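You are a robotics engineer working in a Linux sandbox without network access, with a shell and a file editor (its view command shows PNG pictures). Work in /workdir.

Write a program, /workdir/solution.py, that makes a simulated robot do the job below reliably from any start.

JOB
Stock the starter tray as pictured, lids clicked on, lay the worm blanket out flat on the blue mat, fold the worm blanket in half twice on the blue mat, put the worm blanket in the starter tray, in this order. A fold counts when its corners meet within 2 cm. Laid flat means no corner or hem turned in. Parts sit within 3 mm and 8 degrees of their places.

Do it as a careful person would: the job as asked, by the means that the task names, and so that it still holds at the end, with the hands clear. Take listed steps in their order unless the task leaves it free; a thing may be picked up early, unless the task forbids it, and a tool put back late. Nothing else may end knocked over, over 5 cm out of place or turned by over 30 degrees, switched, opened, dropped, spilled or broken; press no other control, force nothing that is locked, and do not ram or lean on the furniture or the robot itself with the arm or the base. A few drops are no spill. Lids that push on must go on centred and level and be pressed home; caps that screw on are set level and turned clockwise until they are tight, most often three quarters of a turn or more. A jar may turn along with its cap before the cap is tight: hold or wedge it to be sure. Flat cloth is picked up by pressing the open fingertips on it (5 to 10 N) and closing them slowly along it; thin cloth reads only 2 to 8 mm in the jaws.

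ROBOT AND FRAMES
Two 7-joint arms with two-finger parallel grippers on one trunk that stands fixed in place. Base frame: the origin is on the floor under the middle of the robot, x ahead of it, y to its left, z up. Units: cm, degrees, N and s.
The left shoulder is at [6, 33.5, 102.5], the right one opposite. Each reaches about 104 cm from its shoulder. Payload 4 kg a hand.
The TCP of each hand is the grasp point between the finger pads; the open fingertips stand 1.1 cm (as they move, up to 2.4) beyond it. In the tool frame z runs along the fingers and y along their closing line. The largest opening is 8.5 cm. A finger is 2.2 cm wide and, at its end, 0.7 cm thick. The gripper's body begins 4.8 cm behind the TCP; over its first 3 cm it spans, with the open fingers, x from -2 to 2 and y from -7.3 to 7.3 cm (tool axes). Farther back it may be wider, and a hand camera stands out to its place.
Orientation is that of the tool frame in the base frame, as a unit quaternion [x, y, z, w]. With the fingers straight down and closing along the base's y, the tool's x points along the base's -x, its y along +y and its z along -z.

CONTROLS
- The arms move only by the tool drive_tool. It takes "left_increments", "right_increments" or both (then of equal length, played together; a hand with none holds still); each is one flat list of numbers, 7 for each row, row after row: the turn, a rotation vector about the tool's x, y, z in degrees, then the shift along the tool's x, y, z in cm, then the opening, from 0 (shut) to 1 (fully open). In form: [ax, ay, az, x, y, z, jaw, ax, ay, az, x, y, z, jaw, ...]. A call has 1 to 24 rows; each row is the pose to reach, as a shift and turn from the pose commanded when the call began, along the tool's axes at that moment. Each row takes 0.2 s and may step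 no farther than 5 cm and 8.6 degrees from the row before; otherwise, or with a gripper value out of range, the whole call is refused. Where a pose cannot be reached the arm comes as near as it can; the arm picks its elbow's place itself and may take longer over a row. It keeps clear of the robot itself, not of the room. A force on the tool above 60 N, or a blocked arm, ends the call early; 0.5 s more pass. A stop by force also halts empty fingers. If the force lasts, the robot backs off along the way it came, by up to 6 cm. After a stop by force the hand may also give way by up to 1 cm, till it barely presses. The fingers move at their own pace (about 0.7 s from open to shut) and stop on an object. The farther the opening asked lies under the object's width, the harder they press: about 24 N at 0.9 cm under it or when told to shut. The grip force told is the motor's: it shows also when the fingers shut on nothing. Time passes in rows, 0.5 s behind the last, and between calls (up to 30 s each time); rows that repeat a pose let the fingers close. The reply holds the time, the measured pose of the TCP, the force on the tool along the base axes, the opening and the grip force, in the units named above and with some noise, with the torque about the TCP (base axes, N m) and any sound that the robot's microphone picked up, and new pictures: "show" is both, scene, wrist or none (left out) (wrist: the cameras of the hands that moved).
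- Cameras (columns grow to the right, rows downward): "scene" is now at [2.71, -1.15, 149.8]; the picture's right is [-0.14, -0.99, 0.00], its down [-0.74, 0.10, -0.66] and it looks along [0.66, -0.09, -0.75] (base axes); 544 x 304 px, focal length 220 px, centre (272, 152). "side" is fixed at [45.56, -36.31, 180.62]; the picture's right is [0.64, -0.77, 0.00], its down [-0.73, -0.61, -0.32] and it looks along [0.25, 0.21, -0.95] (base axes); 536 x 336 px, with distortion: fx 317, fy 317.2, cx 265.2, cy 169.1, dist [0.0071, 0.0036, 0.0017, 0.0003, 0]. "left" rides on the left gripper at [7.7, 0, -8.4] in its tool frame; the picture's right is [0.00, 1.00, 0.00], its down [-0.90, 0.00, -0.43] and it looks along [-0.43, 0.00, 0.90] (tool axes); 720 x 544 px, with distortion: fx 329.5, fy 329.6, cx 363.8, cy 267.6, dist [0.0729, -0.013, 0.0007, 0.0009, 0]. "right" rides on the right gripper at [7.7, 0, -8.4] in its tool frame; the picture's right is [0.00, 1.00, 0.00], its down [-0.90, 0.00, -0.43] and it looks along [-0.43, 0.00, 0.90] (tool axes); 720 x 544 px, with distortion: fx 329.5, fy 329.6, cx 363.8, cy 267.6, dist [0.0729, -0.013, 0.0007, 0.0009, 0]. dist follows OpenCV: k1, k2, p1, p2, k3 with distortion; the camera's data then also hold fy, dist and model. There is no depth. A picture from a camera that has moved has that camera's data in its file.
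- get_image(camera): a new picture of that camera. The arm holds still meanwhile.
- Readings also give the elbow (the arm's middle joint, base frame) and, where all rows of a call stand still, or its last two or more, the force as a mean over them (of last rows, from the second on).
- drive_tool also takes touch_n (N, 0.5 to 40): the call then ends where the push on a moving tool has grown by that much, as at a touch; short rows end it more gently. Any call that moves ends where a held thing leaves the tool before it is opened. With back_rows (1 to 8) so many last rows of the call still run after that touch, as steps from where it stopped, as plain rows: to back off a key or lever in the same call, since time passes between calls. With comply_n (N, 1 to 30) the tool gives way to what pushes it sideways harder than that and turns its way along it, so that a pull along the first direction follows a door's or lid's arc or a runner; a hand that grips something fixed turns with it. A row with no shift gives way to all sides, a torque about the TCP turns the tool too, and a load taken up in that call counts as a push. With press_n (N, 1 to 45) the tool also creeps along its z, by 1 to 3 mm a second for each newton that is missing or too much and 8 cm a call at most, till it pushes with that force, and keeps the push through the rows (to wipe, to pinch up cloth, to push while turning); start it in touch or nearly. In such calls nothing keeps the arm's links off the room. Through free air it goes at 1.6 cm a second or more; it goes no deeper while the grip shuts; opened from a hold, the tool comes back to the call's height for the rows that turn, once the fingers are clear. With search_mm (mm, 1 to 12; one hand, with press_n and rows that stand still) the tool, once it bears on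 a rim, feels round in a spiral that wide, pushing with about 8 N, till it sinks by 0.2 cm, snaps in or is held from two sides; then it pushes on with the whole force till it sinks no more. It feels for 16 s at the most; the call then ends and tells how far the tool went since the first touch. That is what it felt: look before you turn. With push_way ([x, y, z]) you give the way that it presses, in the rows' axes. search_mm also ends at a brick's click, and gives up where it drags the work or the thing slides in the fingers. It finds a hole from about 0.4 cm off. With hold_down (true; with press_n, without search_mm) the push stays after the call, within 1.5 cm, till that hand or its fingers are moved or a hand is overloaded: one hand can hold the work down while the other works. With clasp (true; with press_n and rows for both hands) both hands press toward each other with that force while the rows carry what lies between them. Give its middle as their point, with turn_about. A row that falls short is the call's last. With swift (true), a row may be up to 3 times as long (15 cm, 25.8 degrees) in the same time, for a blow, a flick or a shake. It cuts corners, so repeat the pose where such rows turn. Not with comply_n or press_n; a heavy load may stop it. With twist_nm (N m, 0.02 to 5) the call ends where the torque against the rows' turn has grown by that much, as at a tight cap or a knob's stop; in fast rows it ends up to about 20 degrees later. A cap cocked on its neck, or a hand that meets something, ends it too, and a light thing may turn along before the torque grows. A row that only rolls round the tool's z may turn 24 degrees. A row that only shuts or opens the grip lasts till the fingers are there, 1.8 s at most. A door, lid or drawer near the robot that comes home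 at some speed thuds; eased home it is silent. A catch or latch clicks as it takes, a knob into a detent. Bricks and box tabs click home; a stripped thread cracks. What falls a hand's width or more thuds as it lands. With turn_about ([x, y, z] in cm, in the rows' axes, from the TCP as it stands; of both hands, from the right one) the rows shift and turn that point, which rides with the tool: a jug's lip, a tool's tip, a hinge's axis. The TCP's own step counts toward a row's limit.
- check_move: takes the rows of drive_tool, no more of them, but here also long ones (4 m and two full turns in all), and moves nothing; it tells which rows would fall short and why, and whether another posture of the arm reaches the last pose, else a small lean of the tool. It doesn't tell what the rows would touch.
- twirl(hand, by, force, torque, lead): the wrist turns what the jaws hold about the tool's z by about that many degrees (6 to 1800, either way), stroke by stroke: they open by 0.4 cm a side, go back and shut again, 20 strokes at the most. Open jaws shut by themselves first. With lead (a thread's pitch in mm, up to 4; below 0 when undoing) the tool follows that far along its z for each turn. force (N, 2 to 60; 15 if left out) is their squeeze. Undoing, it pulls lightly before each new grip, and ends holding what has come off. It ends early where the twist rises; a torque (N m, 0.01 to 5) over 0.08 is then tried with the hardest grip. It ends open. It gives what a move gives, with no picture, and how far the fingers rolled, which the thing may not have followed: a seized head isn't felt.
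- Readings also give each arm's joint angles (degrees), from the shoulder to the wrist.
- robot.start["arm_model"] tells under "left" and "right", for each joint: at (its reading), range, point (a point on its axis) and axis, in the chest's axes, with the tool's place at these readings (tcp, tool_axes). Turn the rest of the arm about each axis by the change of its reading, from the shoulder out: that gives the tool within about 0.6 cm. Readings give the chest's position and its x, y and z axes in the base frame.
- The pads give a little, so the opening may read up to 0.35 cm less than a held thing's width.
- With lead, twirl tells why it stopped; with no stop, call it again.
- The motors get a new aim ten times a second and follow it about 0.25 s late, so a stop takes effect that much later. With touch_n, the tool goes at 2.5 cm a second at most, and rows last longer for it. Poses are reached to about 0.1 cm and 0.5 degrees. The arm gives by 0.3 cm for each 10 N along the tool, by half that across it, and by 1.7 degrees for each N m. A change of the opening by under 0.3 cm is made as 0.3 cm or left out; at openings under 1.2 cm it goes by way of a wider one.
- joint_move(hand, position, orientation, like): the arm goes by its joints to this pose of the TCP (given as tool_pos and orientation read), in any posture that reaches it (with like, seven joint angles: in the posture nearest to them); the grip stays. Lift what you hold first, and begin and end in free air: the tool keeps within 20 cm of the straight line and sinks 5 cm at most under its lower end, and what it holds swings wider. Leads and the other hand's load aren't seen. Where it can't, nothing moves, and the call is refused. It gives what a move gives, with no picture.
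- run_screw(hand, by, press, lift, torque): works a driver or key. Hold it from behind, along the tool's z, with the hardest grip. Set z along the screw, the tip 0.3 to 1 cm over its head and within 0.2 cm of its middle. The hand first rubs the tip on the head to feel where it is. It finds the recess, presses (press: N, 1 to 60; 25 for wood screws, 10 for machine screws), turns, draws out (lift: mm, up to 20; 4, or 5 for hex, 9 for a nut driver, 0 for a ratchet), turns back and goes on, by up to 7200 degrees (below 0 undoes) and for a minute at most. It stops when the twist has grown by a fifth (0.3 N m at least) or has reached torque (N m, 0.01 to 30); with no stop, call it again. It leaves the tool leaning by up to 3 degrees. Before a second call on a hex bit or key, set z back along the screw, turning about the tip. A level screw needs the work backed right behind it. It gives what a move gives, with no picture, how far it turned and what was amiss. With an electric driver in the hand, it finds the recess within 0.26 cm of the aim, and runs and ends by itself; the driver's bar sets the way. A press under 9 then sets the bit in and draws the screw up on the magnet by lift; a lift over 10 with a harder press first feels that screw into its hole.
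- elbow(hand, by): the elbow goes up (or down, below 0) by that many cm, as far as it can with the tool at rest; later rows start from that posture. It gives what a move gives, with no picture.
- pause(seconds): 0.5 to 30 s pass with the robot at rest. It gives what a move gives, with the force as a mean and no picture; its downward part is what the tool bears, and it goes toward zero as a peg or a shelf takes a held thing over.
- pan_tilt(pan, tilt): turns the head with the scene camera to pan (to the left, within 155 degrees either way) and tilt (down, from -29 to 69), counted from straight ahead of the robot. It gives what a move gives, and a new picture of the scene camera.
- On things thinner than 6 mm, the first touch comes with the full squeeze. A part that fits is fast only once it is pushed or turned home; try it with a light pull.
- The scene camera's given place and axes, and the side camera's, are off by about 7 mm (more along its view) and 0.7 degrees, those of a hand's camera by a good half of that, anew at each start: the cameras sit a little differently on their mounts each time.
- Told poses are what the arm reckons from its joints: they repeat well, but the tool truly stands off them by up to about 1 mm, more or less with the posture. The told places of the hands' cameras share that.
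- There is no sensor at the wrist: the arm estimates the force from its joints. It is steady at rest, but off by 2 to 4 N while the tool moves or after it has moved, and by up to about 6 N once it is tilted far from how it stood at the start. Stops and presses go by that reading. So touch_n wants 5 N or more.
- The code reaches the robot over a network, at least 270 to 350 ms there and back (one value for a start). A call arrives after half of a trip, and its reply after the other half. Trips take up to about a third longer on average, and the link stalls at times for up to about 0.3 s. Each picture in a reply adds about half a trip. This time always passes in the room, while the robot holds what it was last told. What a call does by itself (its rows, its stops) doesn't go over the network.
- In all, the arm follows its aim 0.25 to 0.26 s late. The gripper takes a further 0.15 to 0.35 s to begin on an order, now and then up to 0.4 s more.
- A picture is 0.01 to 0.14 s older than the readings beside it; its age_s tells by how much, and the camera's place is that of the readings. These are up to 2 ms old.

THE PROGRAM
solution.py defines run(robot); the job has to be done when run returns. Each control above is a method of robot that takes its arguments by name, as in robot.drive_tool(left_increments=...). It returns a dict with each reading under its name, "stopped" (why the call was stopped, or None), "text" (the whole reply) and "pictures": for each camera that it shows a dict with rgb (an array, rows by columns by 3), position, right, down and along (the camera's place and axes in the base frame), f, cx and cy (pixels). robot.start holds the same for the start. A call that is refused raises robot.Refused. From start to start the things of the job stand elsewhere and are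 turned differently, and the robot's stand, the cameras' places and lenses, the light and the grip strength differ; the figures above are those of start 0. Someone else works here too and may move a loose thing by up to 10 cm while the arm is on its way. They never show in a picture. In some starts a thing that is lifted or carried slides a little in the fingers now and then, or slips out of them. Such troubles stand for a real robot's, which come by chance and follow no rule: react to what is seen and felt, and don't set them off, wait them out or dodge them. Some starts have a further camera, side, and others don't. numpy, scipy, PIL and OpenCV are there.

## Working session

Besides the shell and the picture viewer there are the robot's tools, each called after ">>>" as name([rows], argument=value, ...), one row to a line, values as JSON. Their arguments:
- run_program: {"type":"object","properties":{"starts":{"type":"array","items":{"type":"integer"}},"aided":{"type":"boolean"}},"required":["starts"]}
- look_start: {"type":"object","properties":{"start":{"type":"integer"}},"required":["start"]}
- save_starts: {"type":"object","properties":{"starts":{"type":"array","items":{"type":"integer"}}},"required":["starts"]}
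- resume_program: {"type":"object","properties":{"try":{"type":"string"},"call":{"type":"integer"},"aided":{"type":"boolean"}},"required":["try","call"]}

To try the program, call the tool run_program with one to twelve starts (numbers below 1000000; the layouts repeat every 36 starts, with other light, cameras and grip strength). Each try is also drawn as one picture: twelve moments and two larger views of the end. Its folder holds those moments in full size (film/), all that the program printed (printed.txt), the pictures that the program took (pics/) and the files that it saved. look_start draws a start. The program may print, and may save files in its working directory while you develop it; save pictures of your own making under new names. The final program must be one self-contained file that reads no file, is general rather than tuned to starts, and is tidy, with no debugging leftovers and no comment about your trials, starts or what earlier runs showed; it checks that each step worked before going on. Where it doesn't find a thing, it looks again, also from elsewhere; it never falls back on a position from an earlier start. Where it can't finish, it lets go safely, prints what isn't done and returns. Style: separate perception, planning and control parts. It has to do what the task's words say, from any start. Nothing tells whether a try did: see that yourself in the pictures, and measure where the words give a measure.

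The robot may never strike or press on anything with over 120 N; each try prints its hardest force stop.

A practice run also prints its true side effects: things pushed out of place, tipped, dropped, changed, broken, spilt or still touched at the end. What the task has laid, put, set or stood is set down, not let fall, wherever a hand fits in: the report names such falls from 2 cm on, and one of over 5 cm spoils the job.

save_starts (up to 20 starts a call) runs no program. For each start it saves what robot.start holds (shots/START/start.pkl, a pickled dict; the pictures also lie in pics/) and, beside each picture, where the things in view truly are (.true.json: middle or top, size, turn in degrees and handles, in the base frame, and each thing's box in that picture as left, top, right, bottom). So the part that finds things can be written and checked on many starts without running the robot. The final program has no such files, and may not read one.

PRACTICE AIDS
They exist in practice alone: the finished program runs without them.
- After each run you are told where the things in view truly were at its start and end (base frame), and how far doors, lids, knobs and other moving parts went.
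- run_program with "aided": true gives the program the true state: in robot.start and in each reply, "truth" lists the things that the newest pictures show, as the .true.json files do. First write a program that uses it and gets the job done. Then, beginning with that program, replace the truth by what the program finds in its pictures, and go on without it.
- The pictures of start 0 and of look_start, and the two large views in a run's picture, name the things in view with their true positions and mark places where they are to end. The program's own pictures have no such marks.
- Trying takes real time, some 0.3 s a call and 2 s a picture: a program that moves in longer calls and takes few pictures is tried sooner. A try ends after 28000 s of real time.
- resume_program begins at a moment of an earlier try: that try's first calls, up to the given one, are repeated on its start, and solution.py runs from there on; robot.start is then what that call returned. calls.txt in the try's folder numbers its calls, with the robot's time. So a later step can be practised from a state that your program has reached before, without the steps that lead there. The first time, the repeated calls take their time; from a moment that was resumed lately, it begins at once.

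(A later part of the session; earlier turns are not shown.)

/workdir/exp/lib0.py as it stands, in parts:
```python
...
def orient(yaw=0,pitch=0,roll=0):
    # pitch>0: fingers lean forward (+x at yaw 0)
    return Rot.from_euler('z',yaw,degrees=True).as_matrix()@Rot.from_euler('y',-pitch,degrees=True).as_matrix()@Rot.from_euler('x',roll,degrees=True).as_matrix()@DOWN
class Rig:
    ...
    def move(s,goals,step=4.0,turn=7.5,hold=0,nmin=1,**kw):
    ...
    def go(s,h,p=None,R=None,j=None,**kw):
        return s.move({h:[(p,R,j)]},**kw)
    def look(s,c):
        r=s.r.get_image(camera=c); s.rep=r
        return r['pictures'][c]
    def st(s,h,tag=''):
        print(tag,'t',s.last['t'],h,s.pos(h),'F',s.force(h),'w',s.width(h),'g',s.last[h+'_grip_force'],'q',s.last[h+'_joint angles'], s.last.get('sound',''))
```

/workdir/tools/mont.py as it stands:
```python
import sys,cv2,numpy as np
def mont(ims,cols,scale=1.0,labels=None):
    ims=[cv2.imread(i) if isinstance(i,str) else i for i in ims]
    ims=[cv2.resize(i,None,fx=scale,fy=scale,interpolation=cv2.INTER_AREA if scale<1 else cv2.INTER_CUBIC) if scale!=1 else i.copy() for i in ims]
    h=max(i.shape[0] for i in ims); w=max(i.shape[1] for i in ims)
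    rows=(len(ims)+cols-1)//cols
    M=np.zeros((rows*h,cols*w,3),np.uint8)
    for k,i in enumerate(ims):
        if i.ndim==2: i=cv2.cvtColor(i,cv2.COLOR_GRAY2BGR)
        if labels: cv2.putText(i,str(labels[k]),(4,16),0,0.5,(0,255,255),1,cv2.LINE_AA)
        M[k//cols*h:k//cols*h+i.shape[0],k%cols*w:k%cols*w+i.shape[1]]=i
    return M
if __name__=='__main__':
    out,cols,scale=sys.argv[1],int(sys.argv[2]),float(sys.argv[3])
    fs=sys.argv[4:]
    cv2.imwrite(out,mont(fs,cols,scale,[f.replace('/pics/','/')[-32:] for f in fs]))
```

View /workdir/v/a.png

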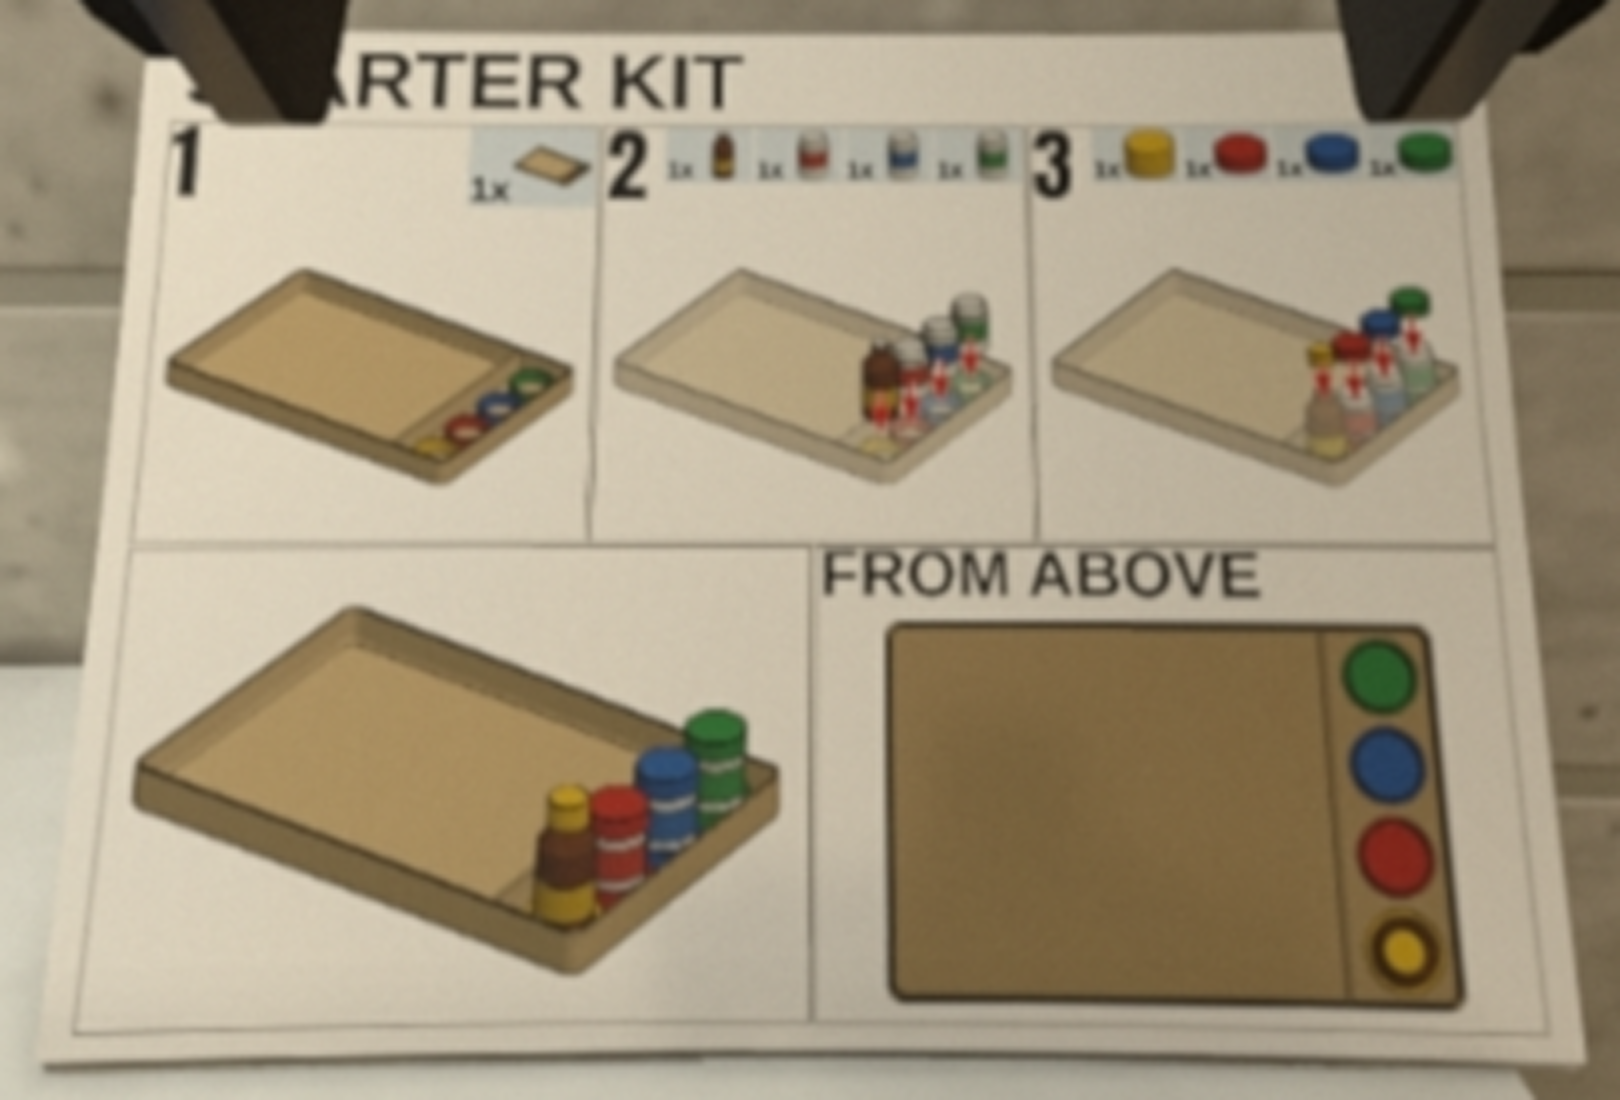

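View /workdir/runs/003_start0/film.png

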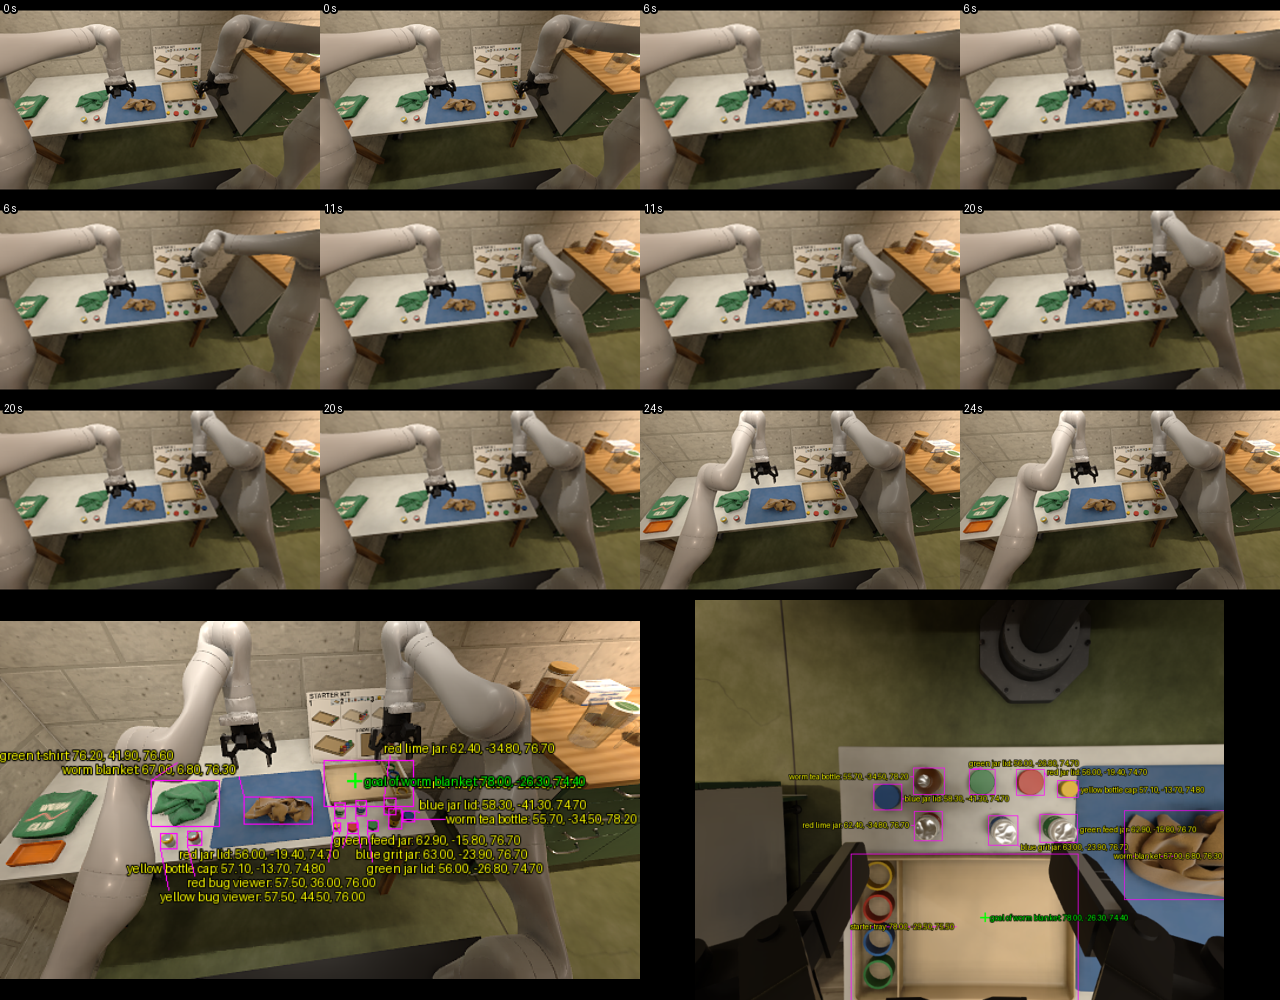

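```bash
cd /workdir; cat >> exp/lib0.py <<'E'
def truth(rep,name):
    for t in rep.get('truth',[]):
        if t['name']==name: return t
def blk(rep,tag=''):
    t=truth(rep,'worm blanket')
    if t is None: print(tag,'no blanket in truth'); return None
    c=np.array(t['own_corners']); print(tag,'corners',c.tolist(),'open',t['lies_open'],'top',t['top_z'],{k:v for k,v in t.items() if k not in('name','centre','corners','own_corners','lies_open','top_z','box')})
    return c
E
cat > exp/e2.py <<'E'
def run(robot):
    g=Rig(robot); t0=time.time()
    c=blk(robot.start)
    # left hand takes the heap at a corner
    p=c[3]+np.array([0,-1.5,0])
    R=orient(90,0)
    g.move({'left':[([p[0],p[1],86],R,0.5)],'right':[([45,-30,105],orient(0,0),1)]}); g.st('left'); print(time.time()-t0)
    g.look('left')
    g.go('left',[p[0],p[1],78]); 
    g.go('left',[p[0],p[1],74.5],step=0.5,touch_n=6); g.st('left','touch'); print(g.last['text']); blk(g.last); print(time.time()-t0)
    g.go('left',None,None,0,nmin=10,hold=2,press_n=7); g.st('left','pinch'); blk(g.last); print(time.time()-t0)
    g.look('left')
    g.go('left',[p[0],p[1],90],step=2); g.st('left','lift'); blk(g.last); print(time.time()-t0)
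    g.look('left')
    g.go('left',[66,10,122],orient(90,0),step=3); g.st('left','lift'); blk(g.last); print(time.time()-t0)
    g.look('scene'); g.look('side')
    g.go('right',[55,-20,100],orient(70,65)); g.st('right'); blk(g.last); print(time.time()-t0)
    g.look('right'); blk(g.rep)
    for yaw in (45,0,-45):
        g.go('left',[66,10,122],orient(yaw,0)); g.st('left'); g.look('right'); blk(g.rep); print(time.time()-t0)
E
cat exp/lib0.py exp/e2.py > solution.py
```

```text
(no output)
```

>>> run_program(starts=[0], aided=true)

```text
start 0: the program ran to its end; ended at 31 s after 19 calls; force stops 0; side effects: none; picture: runs/004_start0/film.png
truly, at the start (base frame, cm): green feed jar middle [62.9, -15.8, 76.7], turned -85.0 degrees; blue grit jar middle [63.0, -23.9, 76.7], turned -110.0 degrees; red lime jar middle [62.4, -34.8, 76.7], turned -53.0 degrees; worm tea bottle middle [55.7, -34.5, 78.2], turned 18.0 degrees; green jar lid middle [56.0, -26.8, 74.7], turned -94.0 degrees; blue jar lid middle [58.3, -41.3, 74.7], turned -87.0 degrees; red jar lid middle [56.0, -19.4, 74.7], turned -64.0 degrees; yellow bottle cap middle [57.1, -13.7, 74.8], turned -80.0 degrees; worm blanket middle [67.0, 6.8, 76.3], its own corners [[65.1, 10.3, 74.3], [60.9, -3.6, 75.1], [66.4, 13.2, 79.0], [67.2, 19.8, 74.3]], 23% lying open; blue mat top [71.5, 9.5, 74.2], turned -90.0 degrees; starter tray top [78.0, -26.3, 74.4], turned -90.0 degrees; red bug viewer middle [57.5, 36.0, 76.0], turned -90.0 degrees; yellow bug viewer middle [57.5, 44.5, 76.0], turned -90.0 degrees; green t-shirt middle [76.2, 41.9, 76.6], its own corners (two of the hem, then the upper outer ends) [[78.0, 41.1, 74.1], [74.6, 47.0, 74.1], [72.4, 50.6, 74.5], [82.8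, 34.6, 74.1]], the middle of its top edge [76.2, 53.4, 74.1], 23% lying open; starter tray middle [78.0, -29.5, 75.5], turned -90.0 degrees
truly, at the end (base frame, cm): green feed jar middle [62.9, -15.8, 76.7], turned -85.0 degrees; blue grit jar middle [63.0, -23.9, 76.7], turned -110.0 degrees; red lime jar middle [62.4, -34.8, 76.7], turned -53.0 degrees; worm tea bottle middle [55.7, -34.5, 78.2], turned 18.0 degrees; green jar lid middle [56.0, -26.8, 74.7], turned -94.0 degrees; blue jar lid middle [58.3, -41.3, 74.7], turned -87.0 degrees; red jar lid middle [56.0, -19.4, 74.7], turned -64.0 degrees; yellow bottle cap middle [57.1, -13.7, 74.8], turned -80.0 degrees; worm blanket middle [66.9, 7.0, 76.2], its own corners [[65.1, 10.3, 74.3], [60.9, -3.7, 75.0], [66.2, 13.7, 77.8], [69.1, 19.2, 74.3]], 24% lying open; blue mat top [71.5, 9.5, 74.2], turned -90.0 degrees; starter tray top [78.0, -26.3, 74.4], turned -90.0 degrees; starter tray middle [78.0, -29.5, 75.5], turned -90.0 degrees; red bug viewer middle [57.5, 36.0, 76.0], turned -90.0 degrees; green t-shirt middle [76.2, 41.9, 76.6], its own corners (two of the hem, then the upper outer ends) [[78.0, 41.1, 74.1], [74.6, 47.0, 74.1], [72.4, 50.6, 74.5], [82.8, 34.6, 74.1]], the middle of its top edge [76.2, 53.4, 74.1], 23% lying open
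, -89.5, 90.8, 37.9, 89.0, 136.2]
right_elbow: [22.58, -52.11, 136.09]
left joints allow a turn about the tool's z of: [120.0, -280.0]
chest position: [0.01, 0.0, 102.48]
chest axes: [[1.0, 0.0, 0.0], [0.0, 1.0, 0.0], [0.0, 0.0, 1.0]]
head pan, tilt: [-7.9, 48.4]
stopped in row 5 (left hand): the force on the tool changed by as much as was asked; the commanded pose now lies on the row's line, as far along as the tool got
 corners [[65.1, 10.3, 74.3], [60.9, -3.7, 75.0], [66.4, 13.3, 78.8], [67.4, 19.7, 74.3]] open 0.24 top 80.8 {}
11.639972925186157
pinch t 15.6 left [67.32 18.22 76.88] F [-1.1 -0.4  6.6] w 0.71 g 5.6 q [8.7, 59.9, -10.7, 61.5, 10.6, 59.5, 70.5] 
 corners [[65.1, 10.3, 74.3], [60.9, -3.7, 75.0], [66.7, 13.6, 78.4], [67.8, 19.3, 74.3]] open 0.23 top 80.6 {}
43.73337483406067
stopped: stopped in row 5 (left hand): the held thing left the tool; the commanded pose is now the measured one
lift t 17.8 left [67.12 18.33 84.84] F [-0.5  0.3 -0.3] w 0.0 g 18.9 q [8.5, 54.0, -11.6, 58.6, 10.1, 68.2, 70.9] 
 corners [[65.1, 10.3, 74.3], [60.9, -3.7, 75.0], [66.2, 13.7, 77.8], [69.1, 19.2, 74.3]] open 0.24 top 80.6 {}
52.92426800727844
lift t 21.2 left [ 66.44  13.1  108.32] F [-0.8  0.1  1.1] w 0.0 g 18.9 q [17.7, 58.2, -10.3, 4.5, 9.9, 117.2, 71.4] 
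 corners [[65.1, 10.3, 74.3], [60.9, -3.7, 75.0], [66.2, 13.7, 77.8], [69.1, 19.2, 74.3]] open 0.24 top 80.6 {}
58.13822102546692
 t 26.1 right [ 53.85 -21.11 100.53] F [2.5 0.3 0.4] w 8.53 g 0.0 q [-35.8, 110.1, -151.2, 112.7, 89.6, 94.4, 175.6] 
 corners [[65.1, 10.3, 74.3], [60.9, -3.7, 75.0], [66.2, 13.7, 77.8], [69.1, 19.2, 74.3]] open 0.24 top 80.6 {}
64.59797525405884
 corners [[65.1, 10.3, 74.3], [60.9, -3.7, 75.0], [66.2, 13.7, 77.8], [69.1, 19.2, 74.3]] open 0.24 top 80.6 {}
 t 27.5 left [ 66.42  13.1  108.28] F [-1.2 -0.5  1.3] w 0.0 g 19.3 q [17.7, 58.1, -10.3, 4.9, 9.9, 117.0, 71.4] 
 corners [[65.1, 10.3, 74.3], [60.9, -3.7, 75.0], [66.2, 13.7, 77.8], [69.1, 19.2, 74.3]] open 0.24 top 80.6 {}
68.97516298294067
 t 29.0 left [ 66.4   13.09 108.33] F [-0.9  0.1  1.4] w 0.0 g 19.0 q [17.8, 58.4, -10.3, 4.0, 9.9, 117.6, 71.9] 
 corners [[65.1, 10.3, 74.3], [60.9, -3.7, 75.0], [66.2, 13.7, 77.8], [69.1, 19.2, 74.3]] open 0.24 top 80.6 {}
71.77347373962402
 t 30.4 left [ 66.4   13.06 108.44] F [-0.6  0.7  1.5] w 0.0 g 18.8 q [17.9, 58.9, -10.2, 2.8, 10.0, 118.3, 73.0] 
 corners [[65.1, 10.3, 74.3], [60.9, -3.7, 75.0], [66.2, 13.7, 77.8], [69.1, 19.2, 74.3]] open 0.24 top 80.6 {}
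74.55808210372925
```

```bash
cd /workdir; cut -c1-250 runs/004_start0/printed.txt | head -40; P=runs/004_start0/pics; ls $P/*png; python3 tools/mont.py v/a.png 3 0.8 $(ls $P/*.png | tail -n +5 | head -9)
```

```text
 corners [[65.1, 10.3, 74.3], [60.9, -3.6, 75.1], [66.4, 13.2, 79.0], [67.2, 19.8, 74.3]] open 0.23 top 80.8 {}
 t 3.1 left [67.26 18.25 85.99] F [-1.   0.5  0.5] w 4.28 g 0.1 q [8.8, 53.8, -11.1, 56.7, 9.4, 70.6, 71.2] 
2.8473386764526367
stopped: stopped in row 5 (left hand): the force on the tool changed by as much as was asked; the commanded pose now lies on the row's line, as far along as the tool got
touch t 6.8 left [67.27 18.32 76.62] F [-0.2  1.2  3.2] w 4.33 g 0.6 q [8.8, 60.2, -10.6, 61.4, 10.7, 59.5, 70.4] 
t: 6.8
left_tool_pos: [67.27, 18.32, 76.62]
left_orientation: [0.707, -0.707, -0.002, 0.001]
left_wrist_force: [-0.2, 1.2, 3.2]
left_torque: [-0.13, 0.04, 0.02]
left_gripper_width: 4.33
left_grip_force: 0.6
left_joint angles: [8.8, 60.2, -10.6, 61.4, 10.7, 59.5, 70.4]
left_elbow: [42.11, 28.01, 123.5]
right_tool_pos: [44.99, -29.98, 105.01]
right_orientation: [0.0, 1.0, 0.0, 0.0]
right_wrist_force: [0.9, 0.0, -0.9]
right_torque: [-0.07, 0.02, -0.02]
right_gripper_width: 8.53
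right_grip_force: 0.1
right_joint angles: [-46.3, 37.9, -89.5, 90.8, 37.9, 89.0, 136.2]
right_elbow: [22.58, -52.11, 136.09]
left joints allow a turn about the tool's z of: [120.0, -280.0]
chest position: [0.01, 0.0, 102.48]
chest axes: [[1.0, 0.0, 0.0], [0.0, 1.0, 0.0], [0.0, 0.0, 1.0]]
head pan, tilt: [-7.9, 48.4]
stopped in row 5 (left hand): the force on the tool changed by as much as was asked; the commanded pose now lies on the row's line, as far along as the tool got
 corners [[65.1, 10.3, 74.3], [60.9, -3.7, 75.0], [66.4, 13.3, 78.8], [67.4, 19.7, 74.3]] open 0.24 top 80.8 {}
11.639972925186157
pinch t 15.6 left [67.32 18.22 76.88] F [-1.1 -0.4  6.6] w 0.71 g 5.6 q [8.7, 59.9, -10.7, 61.5, 10.6, 59.5, 70.5] 
 corners [[65.1, 10.3, 74.3], [60.9, -3.7, 75.0], [66.7, 13.6, 78.4], [67.8, 19.3, 74.3]] open 0.23 top 80.6 {}
43.73337483406067
stopped: stopped in row 5 (left hand): the held thing left the tool; the commanded pose is now the measured one
lift t 17.8 left [67.12 18.33 84.84] F [-0.5  0.3 -0.3] w 0.0 g 18.9 q [8.5, 54.0, -11.6, 58.6, 10.1, 68.2, 70.9] 
 corners [[65.1, 10.3, 74.3], [60.9, -3.7, 75.0], [66.2, 13.7, 77.8], [69.1, 19.2, 74.3]] open 0.24 top 80.6 {}
52.92426800727844
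lift t 21.2 left [ 66.44  13.1  108.32] F [-0.8  0.1  1.1] w 0.0 g 18.9 q [17.7, 58.2, -10.3, 4.5, 9.9, 117.2, 71.4] 
 corners [[65.1, 10.3, 74.3], [60.9, -3.7, 75.0], [66.2, 13.7, 77.8], [69.1, 19.2, 74.3]] open 0.24 top 80.6 {}
58.13822102546692
 t 26.1 right [ 53.85 -21.11 100.53] F [2.5 0.3 0.4] w 8.53 g 0.0 q [-35.8, 110.1, -151.2, 112.7, 89.6, 94.4, 175.6] 
runs/004_start0/pics/000_left.png
runs/004_start0/pics/000_right.png
runs/004_start0/pics/000_scene.png
runs/004_start0/pics/000_side.png
runs/004_start0/pics/002_left.png
runs/004_start0/pics/008_left.png
runs/004_start0/pics/010_left.png
runs/004_start0/pics/013_scene.png
runs/004_start0/pics/014_side.png
runs/004_start0/pics/016_right.png
runs/004_start0/pics/019_right.png
runs/004_start0/pics/021_right.png
runs/004_start0/pics/023_right.png
```

View /workdir/v/a.png

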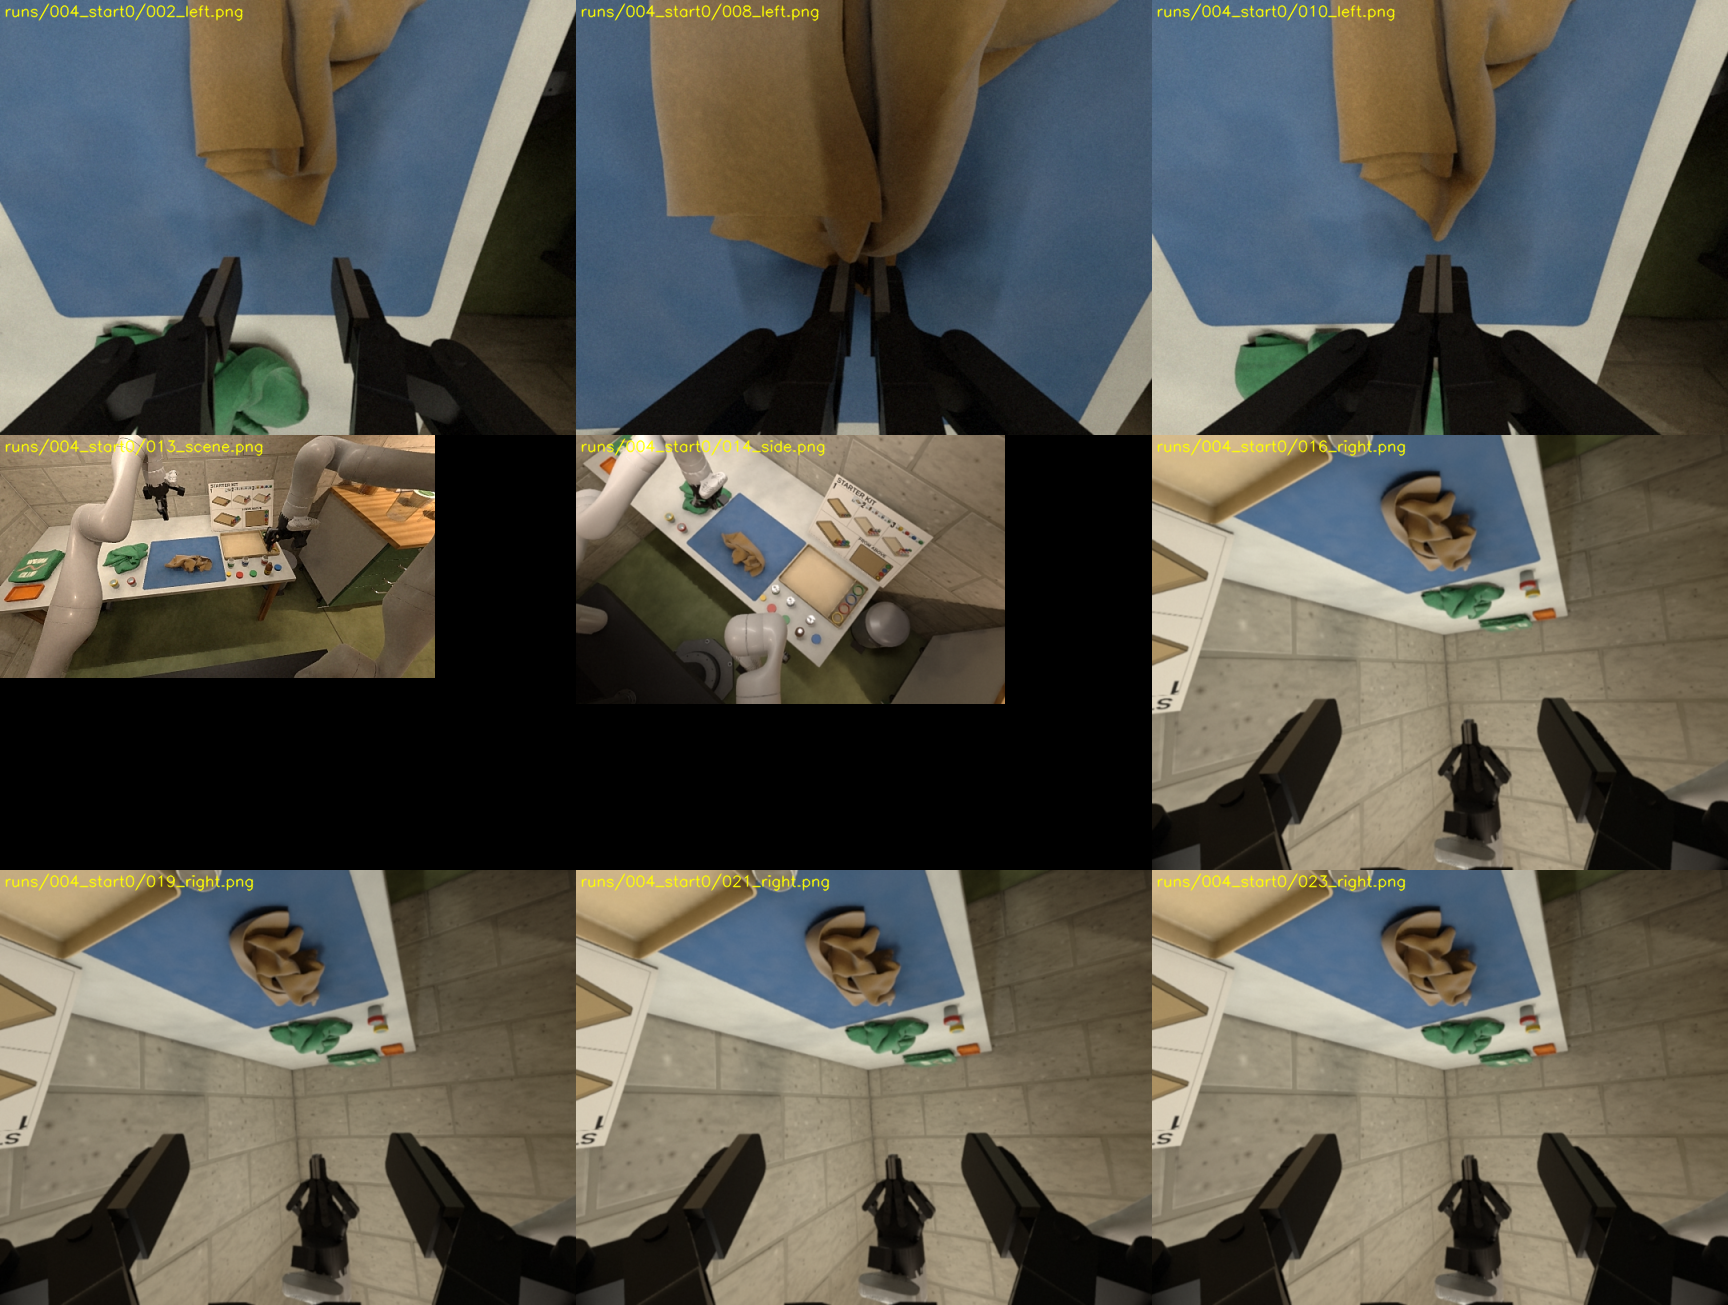

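```bash
cd /workdir; which gcc cc g++ clang tcc; python3 -c "
import numpy,scipy,cv2,PIL;print(numpy.__version__,scipy.__version__,cv2.__version__)"; python3 -c "import matplotlib" ; python3 -c "import numba"; python3 -c "import torch"; python3 -c "import sklearn"; python3 -c "import skimage"
cat > tools/cam.py <<'E'
import json,cv2,numpy as np
class Cam:
    def __init__(s,d):
        if isinstance(d,str):
            f=d; d=json.load(open(f[:-4]+'.json')); d['rgb']=cv2.imread(f)[:,:,::-1].copy()
        s.d=d; s.rgb=d['rgb']; s.p=np.array(d['position'],float); s.R=np.array([d['right'],d['down'],d['along']],float).T
        s.K=np.array([[d['f'],0,d['cx']],[0,d.get('fy',d['f']),d['cy']],[0,0,1.]]); s.dist=np.array(d.get('dist',[0]*5),float)
    def proj(s,P):
        Q=(np.asarray(P,float).reshape(-1,3)-s.p)@s.R
        return cv2.projectPoints(Q,np.zeros(3),np.zeros(3),s.K,s.dist)[0].reshape(-1,2)
    def ray(s,uv):
        n=cv2.undistortPoints(np.asarray(uv,float).reshape(-1,1,2),s.K,s.dist).reshape(-1,2)
        return np.c_[n,np.ones(len(n))]@s.R.T
    def plane(s,uv,z):
        r=s.ray(uv); return s.p+r*((z-s.p[2])/r[:,2])[:,None]
def tri(obs):
    A=np.zeros((3,3));b=np.zeros(3)
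    for c,uv in obs:
        r=c.ray(uv)[0]; r/=np.linalg.norm(r); M=np.eye(3)-np.outer(r,r); A+=M;b+=M@c.p
    return np.linalg.solve(A,b)
E
python3 - <<'E'
import sys; sys.path.insert(0,'tools')
from cam import *
np.set_printoptions(precision=2,suppress=True)
P='runs/003_start0/pics/'
a,b,c,d,e=[Cam(P+f) for f in('002_right.png','005_right.png','007_right.png','017_right.png','012_right.png')]
k=1.2
print('card top R',tri([(a,(291/k,319/k)),(b,((1103-864)/k,421/k))]))
print('card top L',tri([(a,(583/k,317/k)),(b,((1503-864)/k,420/k))]))
print('card bot R',tri([(a,(245/k,69/k)),(b,((1073-864)/k,114/k))]), a.plane((245/k,69/k),74))
print('card bot L',tri([(a,(626/k,67/k)),(b,((1534-864)/k,112/k))]))
for n,u,v in (('y',(422,824),(1163,449)),('r',(424,937),(1163,502)),('b',(426,1026),(1164,556)),('g',(427,1100),(1164,609))):
    print(n,tri([(c,(u[0]/k,(u[1]-653)/k)),(d,((v[0]-864)/k,v[1]/k))]))
E
python3 - <<'E'
import cv2
im=cv2.imread('/workdir/runs/004_start0/pics/008_left.png')[200:450,230:480]
im2=cv2.imread('/workdir/runs/004_start0/pics/023_right.png')[340:544,290:494]
import numpy as np
cv2.imwrite('/workdir/v/a.png',np.hstack([cv2.resize((255*(i/255.)**0.6).astype(np.uint8),(750,750),interpolation=cv2.INTER_CUBIC) for i in (im,im2)]))
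E
```

```text
2.3.5 1.16.1 4.12.0
card top R [107.7  -50.6  100.77]
card top L [108.58  -8.51 100.44]
card bot R [ 94.08 -51.13  74.16] [[ 94.21 -51.11  74.  ]]
card bot L [93.67 -8.91 74.21]
y [ 70.04 -42.84  77.09]
r [ 75.01 -42.88  76.96]
b [ 80.46 -42.95  76.32]
g [ 85.94 -43.04  75.92]which: no gcc in (/usr/local/sbin:/usr/local/bin:/usr/sbin:/usr/bin:/sbin:/bin)
which: no cc in (/usr/local/sbin:/usr/local/bin:/usr/sbin:/usr/bin:/sbin:/bin)
which: no g++ in (/usr/local/sbin:/usr/local/bin:/usr/sbin:/usr/bin:/sbin:/bin)
which: no clang in (/usr/local/sbin:/usr/local/bin:/usr/sbin:/usr/bin:/sbin:/bin)
which: no tcc in (/usr/local/sbin:/usr/local/bin:/usr/sbin:/usr/bin:/sbin:/bin)
Traceback (most recent call last):
  File "<string>", line 1, in <module>
    import matplotlib
ModuleNotFoundError: No module named 'matplotlib'
Traceback (most recent call last):
  File "<string>", line 1, in <module>
    import numba
ModuleNotFoundError: No module named 'numba'
Traceback (most recent call last):
  File "<string>", line 1, in <module>
    import torch
ModuleNotFoundError: No module named 'torch'
Traceback (most recent call last):
  File "<string>", line 1, in <module>
    import sklearn
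ModuleNotFoundError: No module named 'sklearn'
Traceback (most recent call last):
  File "<string>", line 1, in <module>
    import skimage
ModuleNotFoundError: No module named 'skimage'
```

View /workdir/v/a.png

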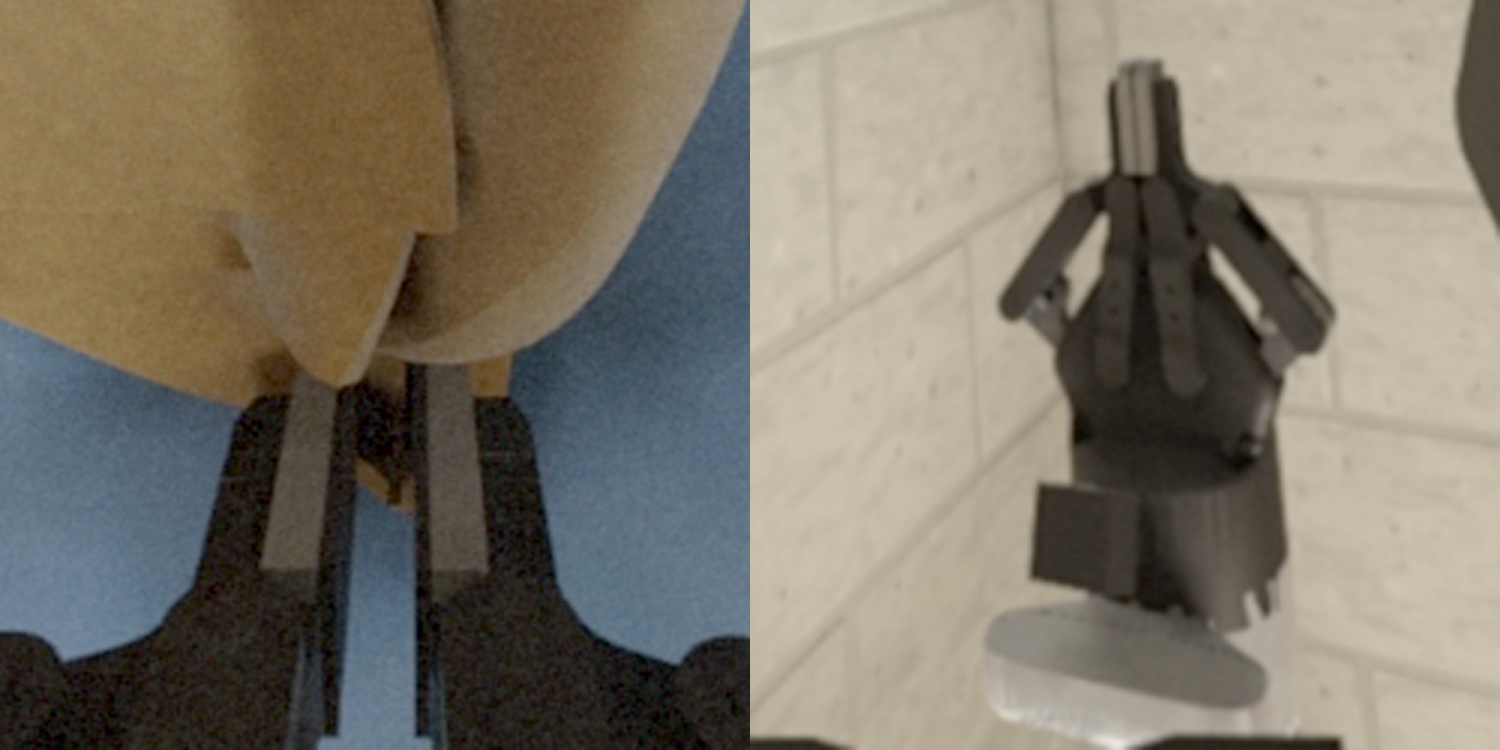

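```bash
cd /workdir; cat >> exp/lib0.py <<'E'
SH={'left':np.array([6,33.5,102.5]),'right':np.array([6,-33.5,102.5])}
FLIP=np.diag([-1.,-1.,1.])
def ori(yaw=0,pitch=0,spin=0):
    # fingers lean by pitch toward heading yaw; spin 0: camera on the far/top side
    return orient(yaw,pitch)@FLIP@Rot.from_euler('z',spin,degrees=True).as_matrix()
def radial(h,p):
    d=np.array(p,float)-SH[h]; return np.degrees(np.arctan2(d[1],d[0]))
def flip_hands(g):
    for h,p in (('left',[52,22,104]),('right',[50,-28,104])):
        pass
    g.move({'left':[([50,22,104],orient(60,0),None),(None,orient(120,0),None),(None,ori(0,15),None)],
            'right':[([50,-28,104],orient(60,0),None),(None,orient(120,0),None),(None,ori(0,15),None)]},turn=8)
def campose(pos,target,up_hint):
    # tool pose that puts the hand camera at pos, looking at target; up_hint: rough world direction of picture's up
    a=np.array(target,float)-pos; a/=np.linalg.norm(a)
    d=-np.array(up_hint,float); d-=a*(d@a); d/=np.linalg.norm(d); r=np.cross(d,a)
    C=np.array([r,d,a]).T
    T=np.array([[0,1,0],[-0.9013,0,-0.4332],[-0.4332,0,0.9013]]).T
    R=C@T.T
    return np.array(pos,float)-R@np.array([7.7,0,-8.4]),R
E
cat > exp/e3.py <<'E'
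def run(robot):
    g=Rig(robot); t0=time.time(); print('wall',time.time())
    c=blk(robot.start); T=truth(robot.start,'worm blanket')
    flip_hands(g); g.st('left'); g.st('right')
    p=np.array(T['centre'])
    R=ori(radial('left',p),20)
    g.go('left',[p[0],p[1],90],R,0.6); g.st('left')
    g.look('left')
    g.go('left',[p[0],p[1],82],hold=0)
    g.go('left',[p[0],p[1],76],step=0.5,touch_n=6); g.st('left','touch');  print(time.time()-t0)
    g.go('left',None,None,0,hold=1); g.st('left','pinch'); print(time.time()-t0)
    g.look('left')
    g.go('left',[p[0],p[1],95],step=3); g.st('left','lift'); blk(g.last); print(time.time()-t0)
    g.go('left',[66,10,122],ori(-20,50),step=3,hold=3); g.st('left','lift'); blk(g.last); print(time.time()-t0)
    g.look('scene')
    P,R=campose([55,-18,112],[66,10,98],[0,0,1])
    g.go('right',P,R); g.st('right'); print(P)
    g.look('right'); blk(g.rep); print(time.time()-t0)
    g.look('left')
    print('wall',time.time())
E
cat exp/lib0.py exp/e3.py > solution.py
```

```text
(no output)
```

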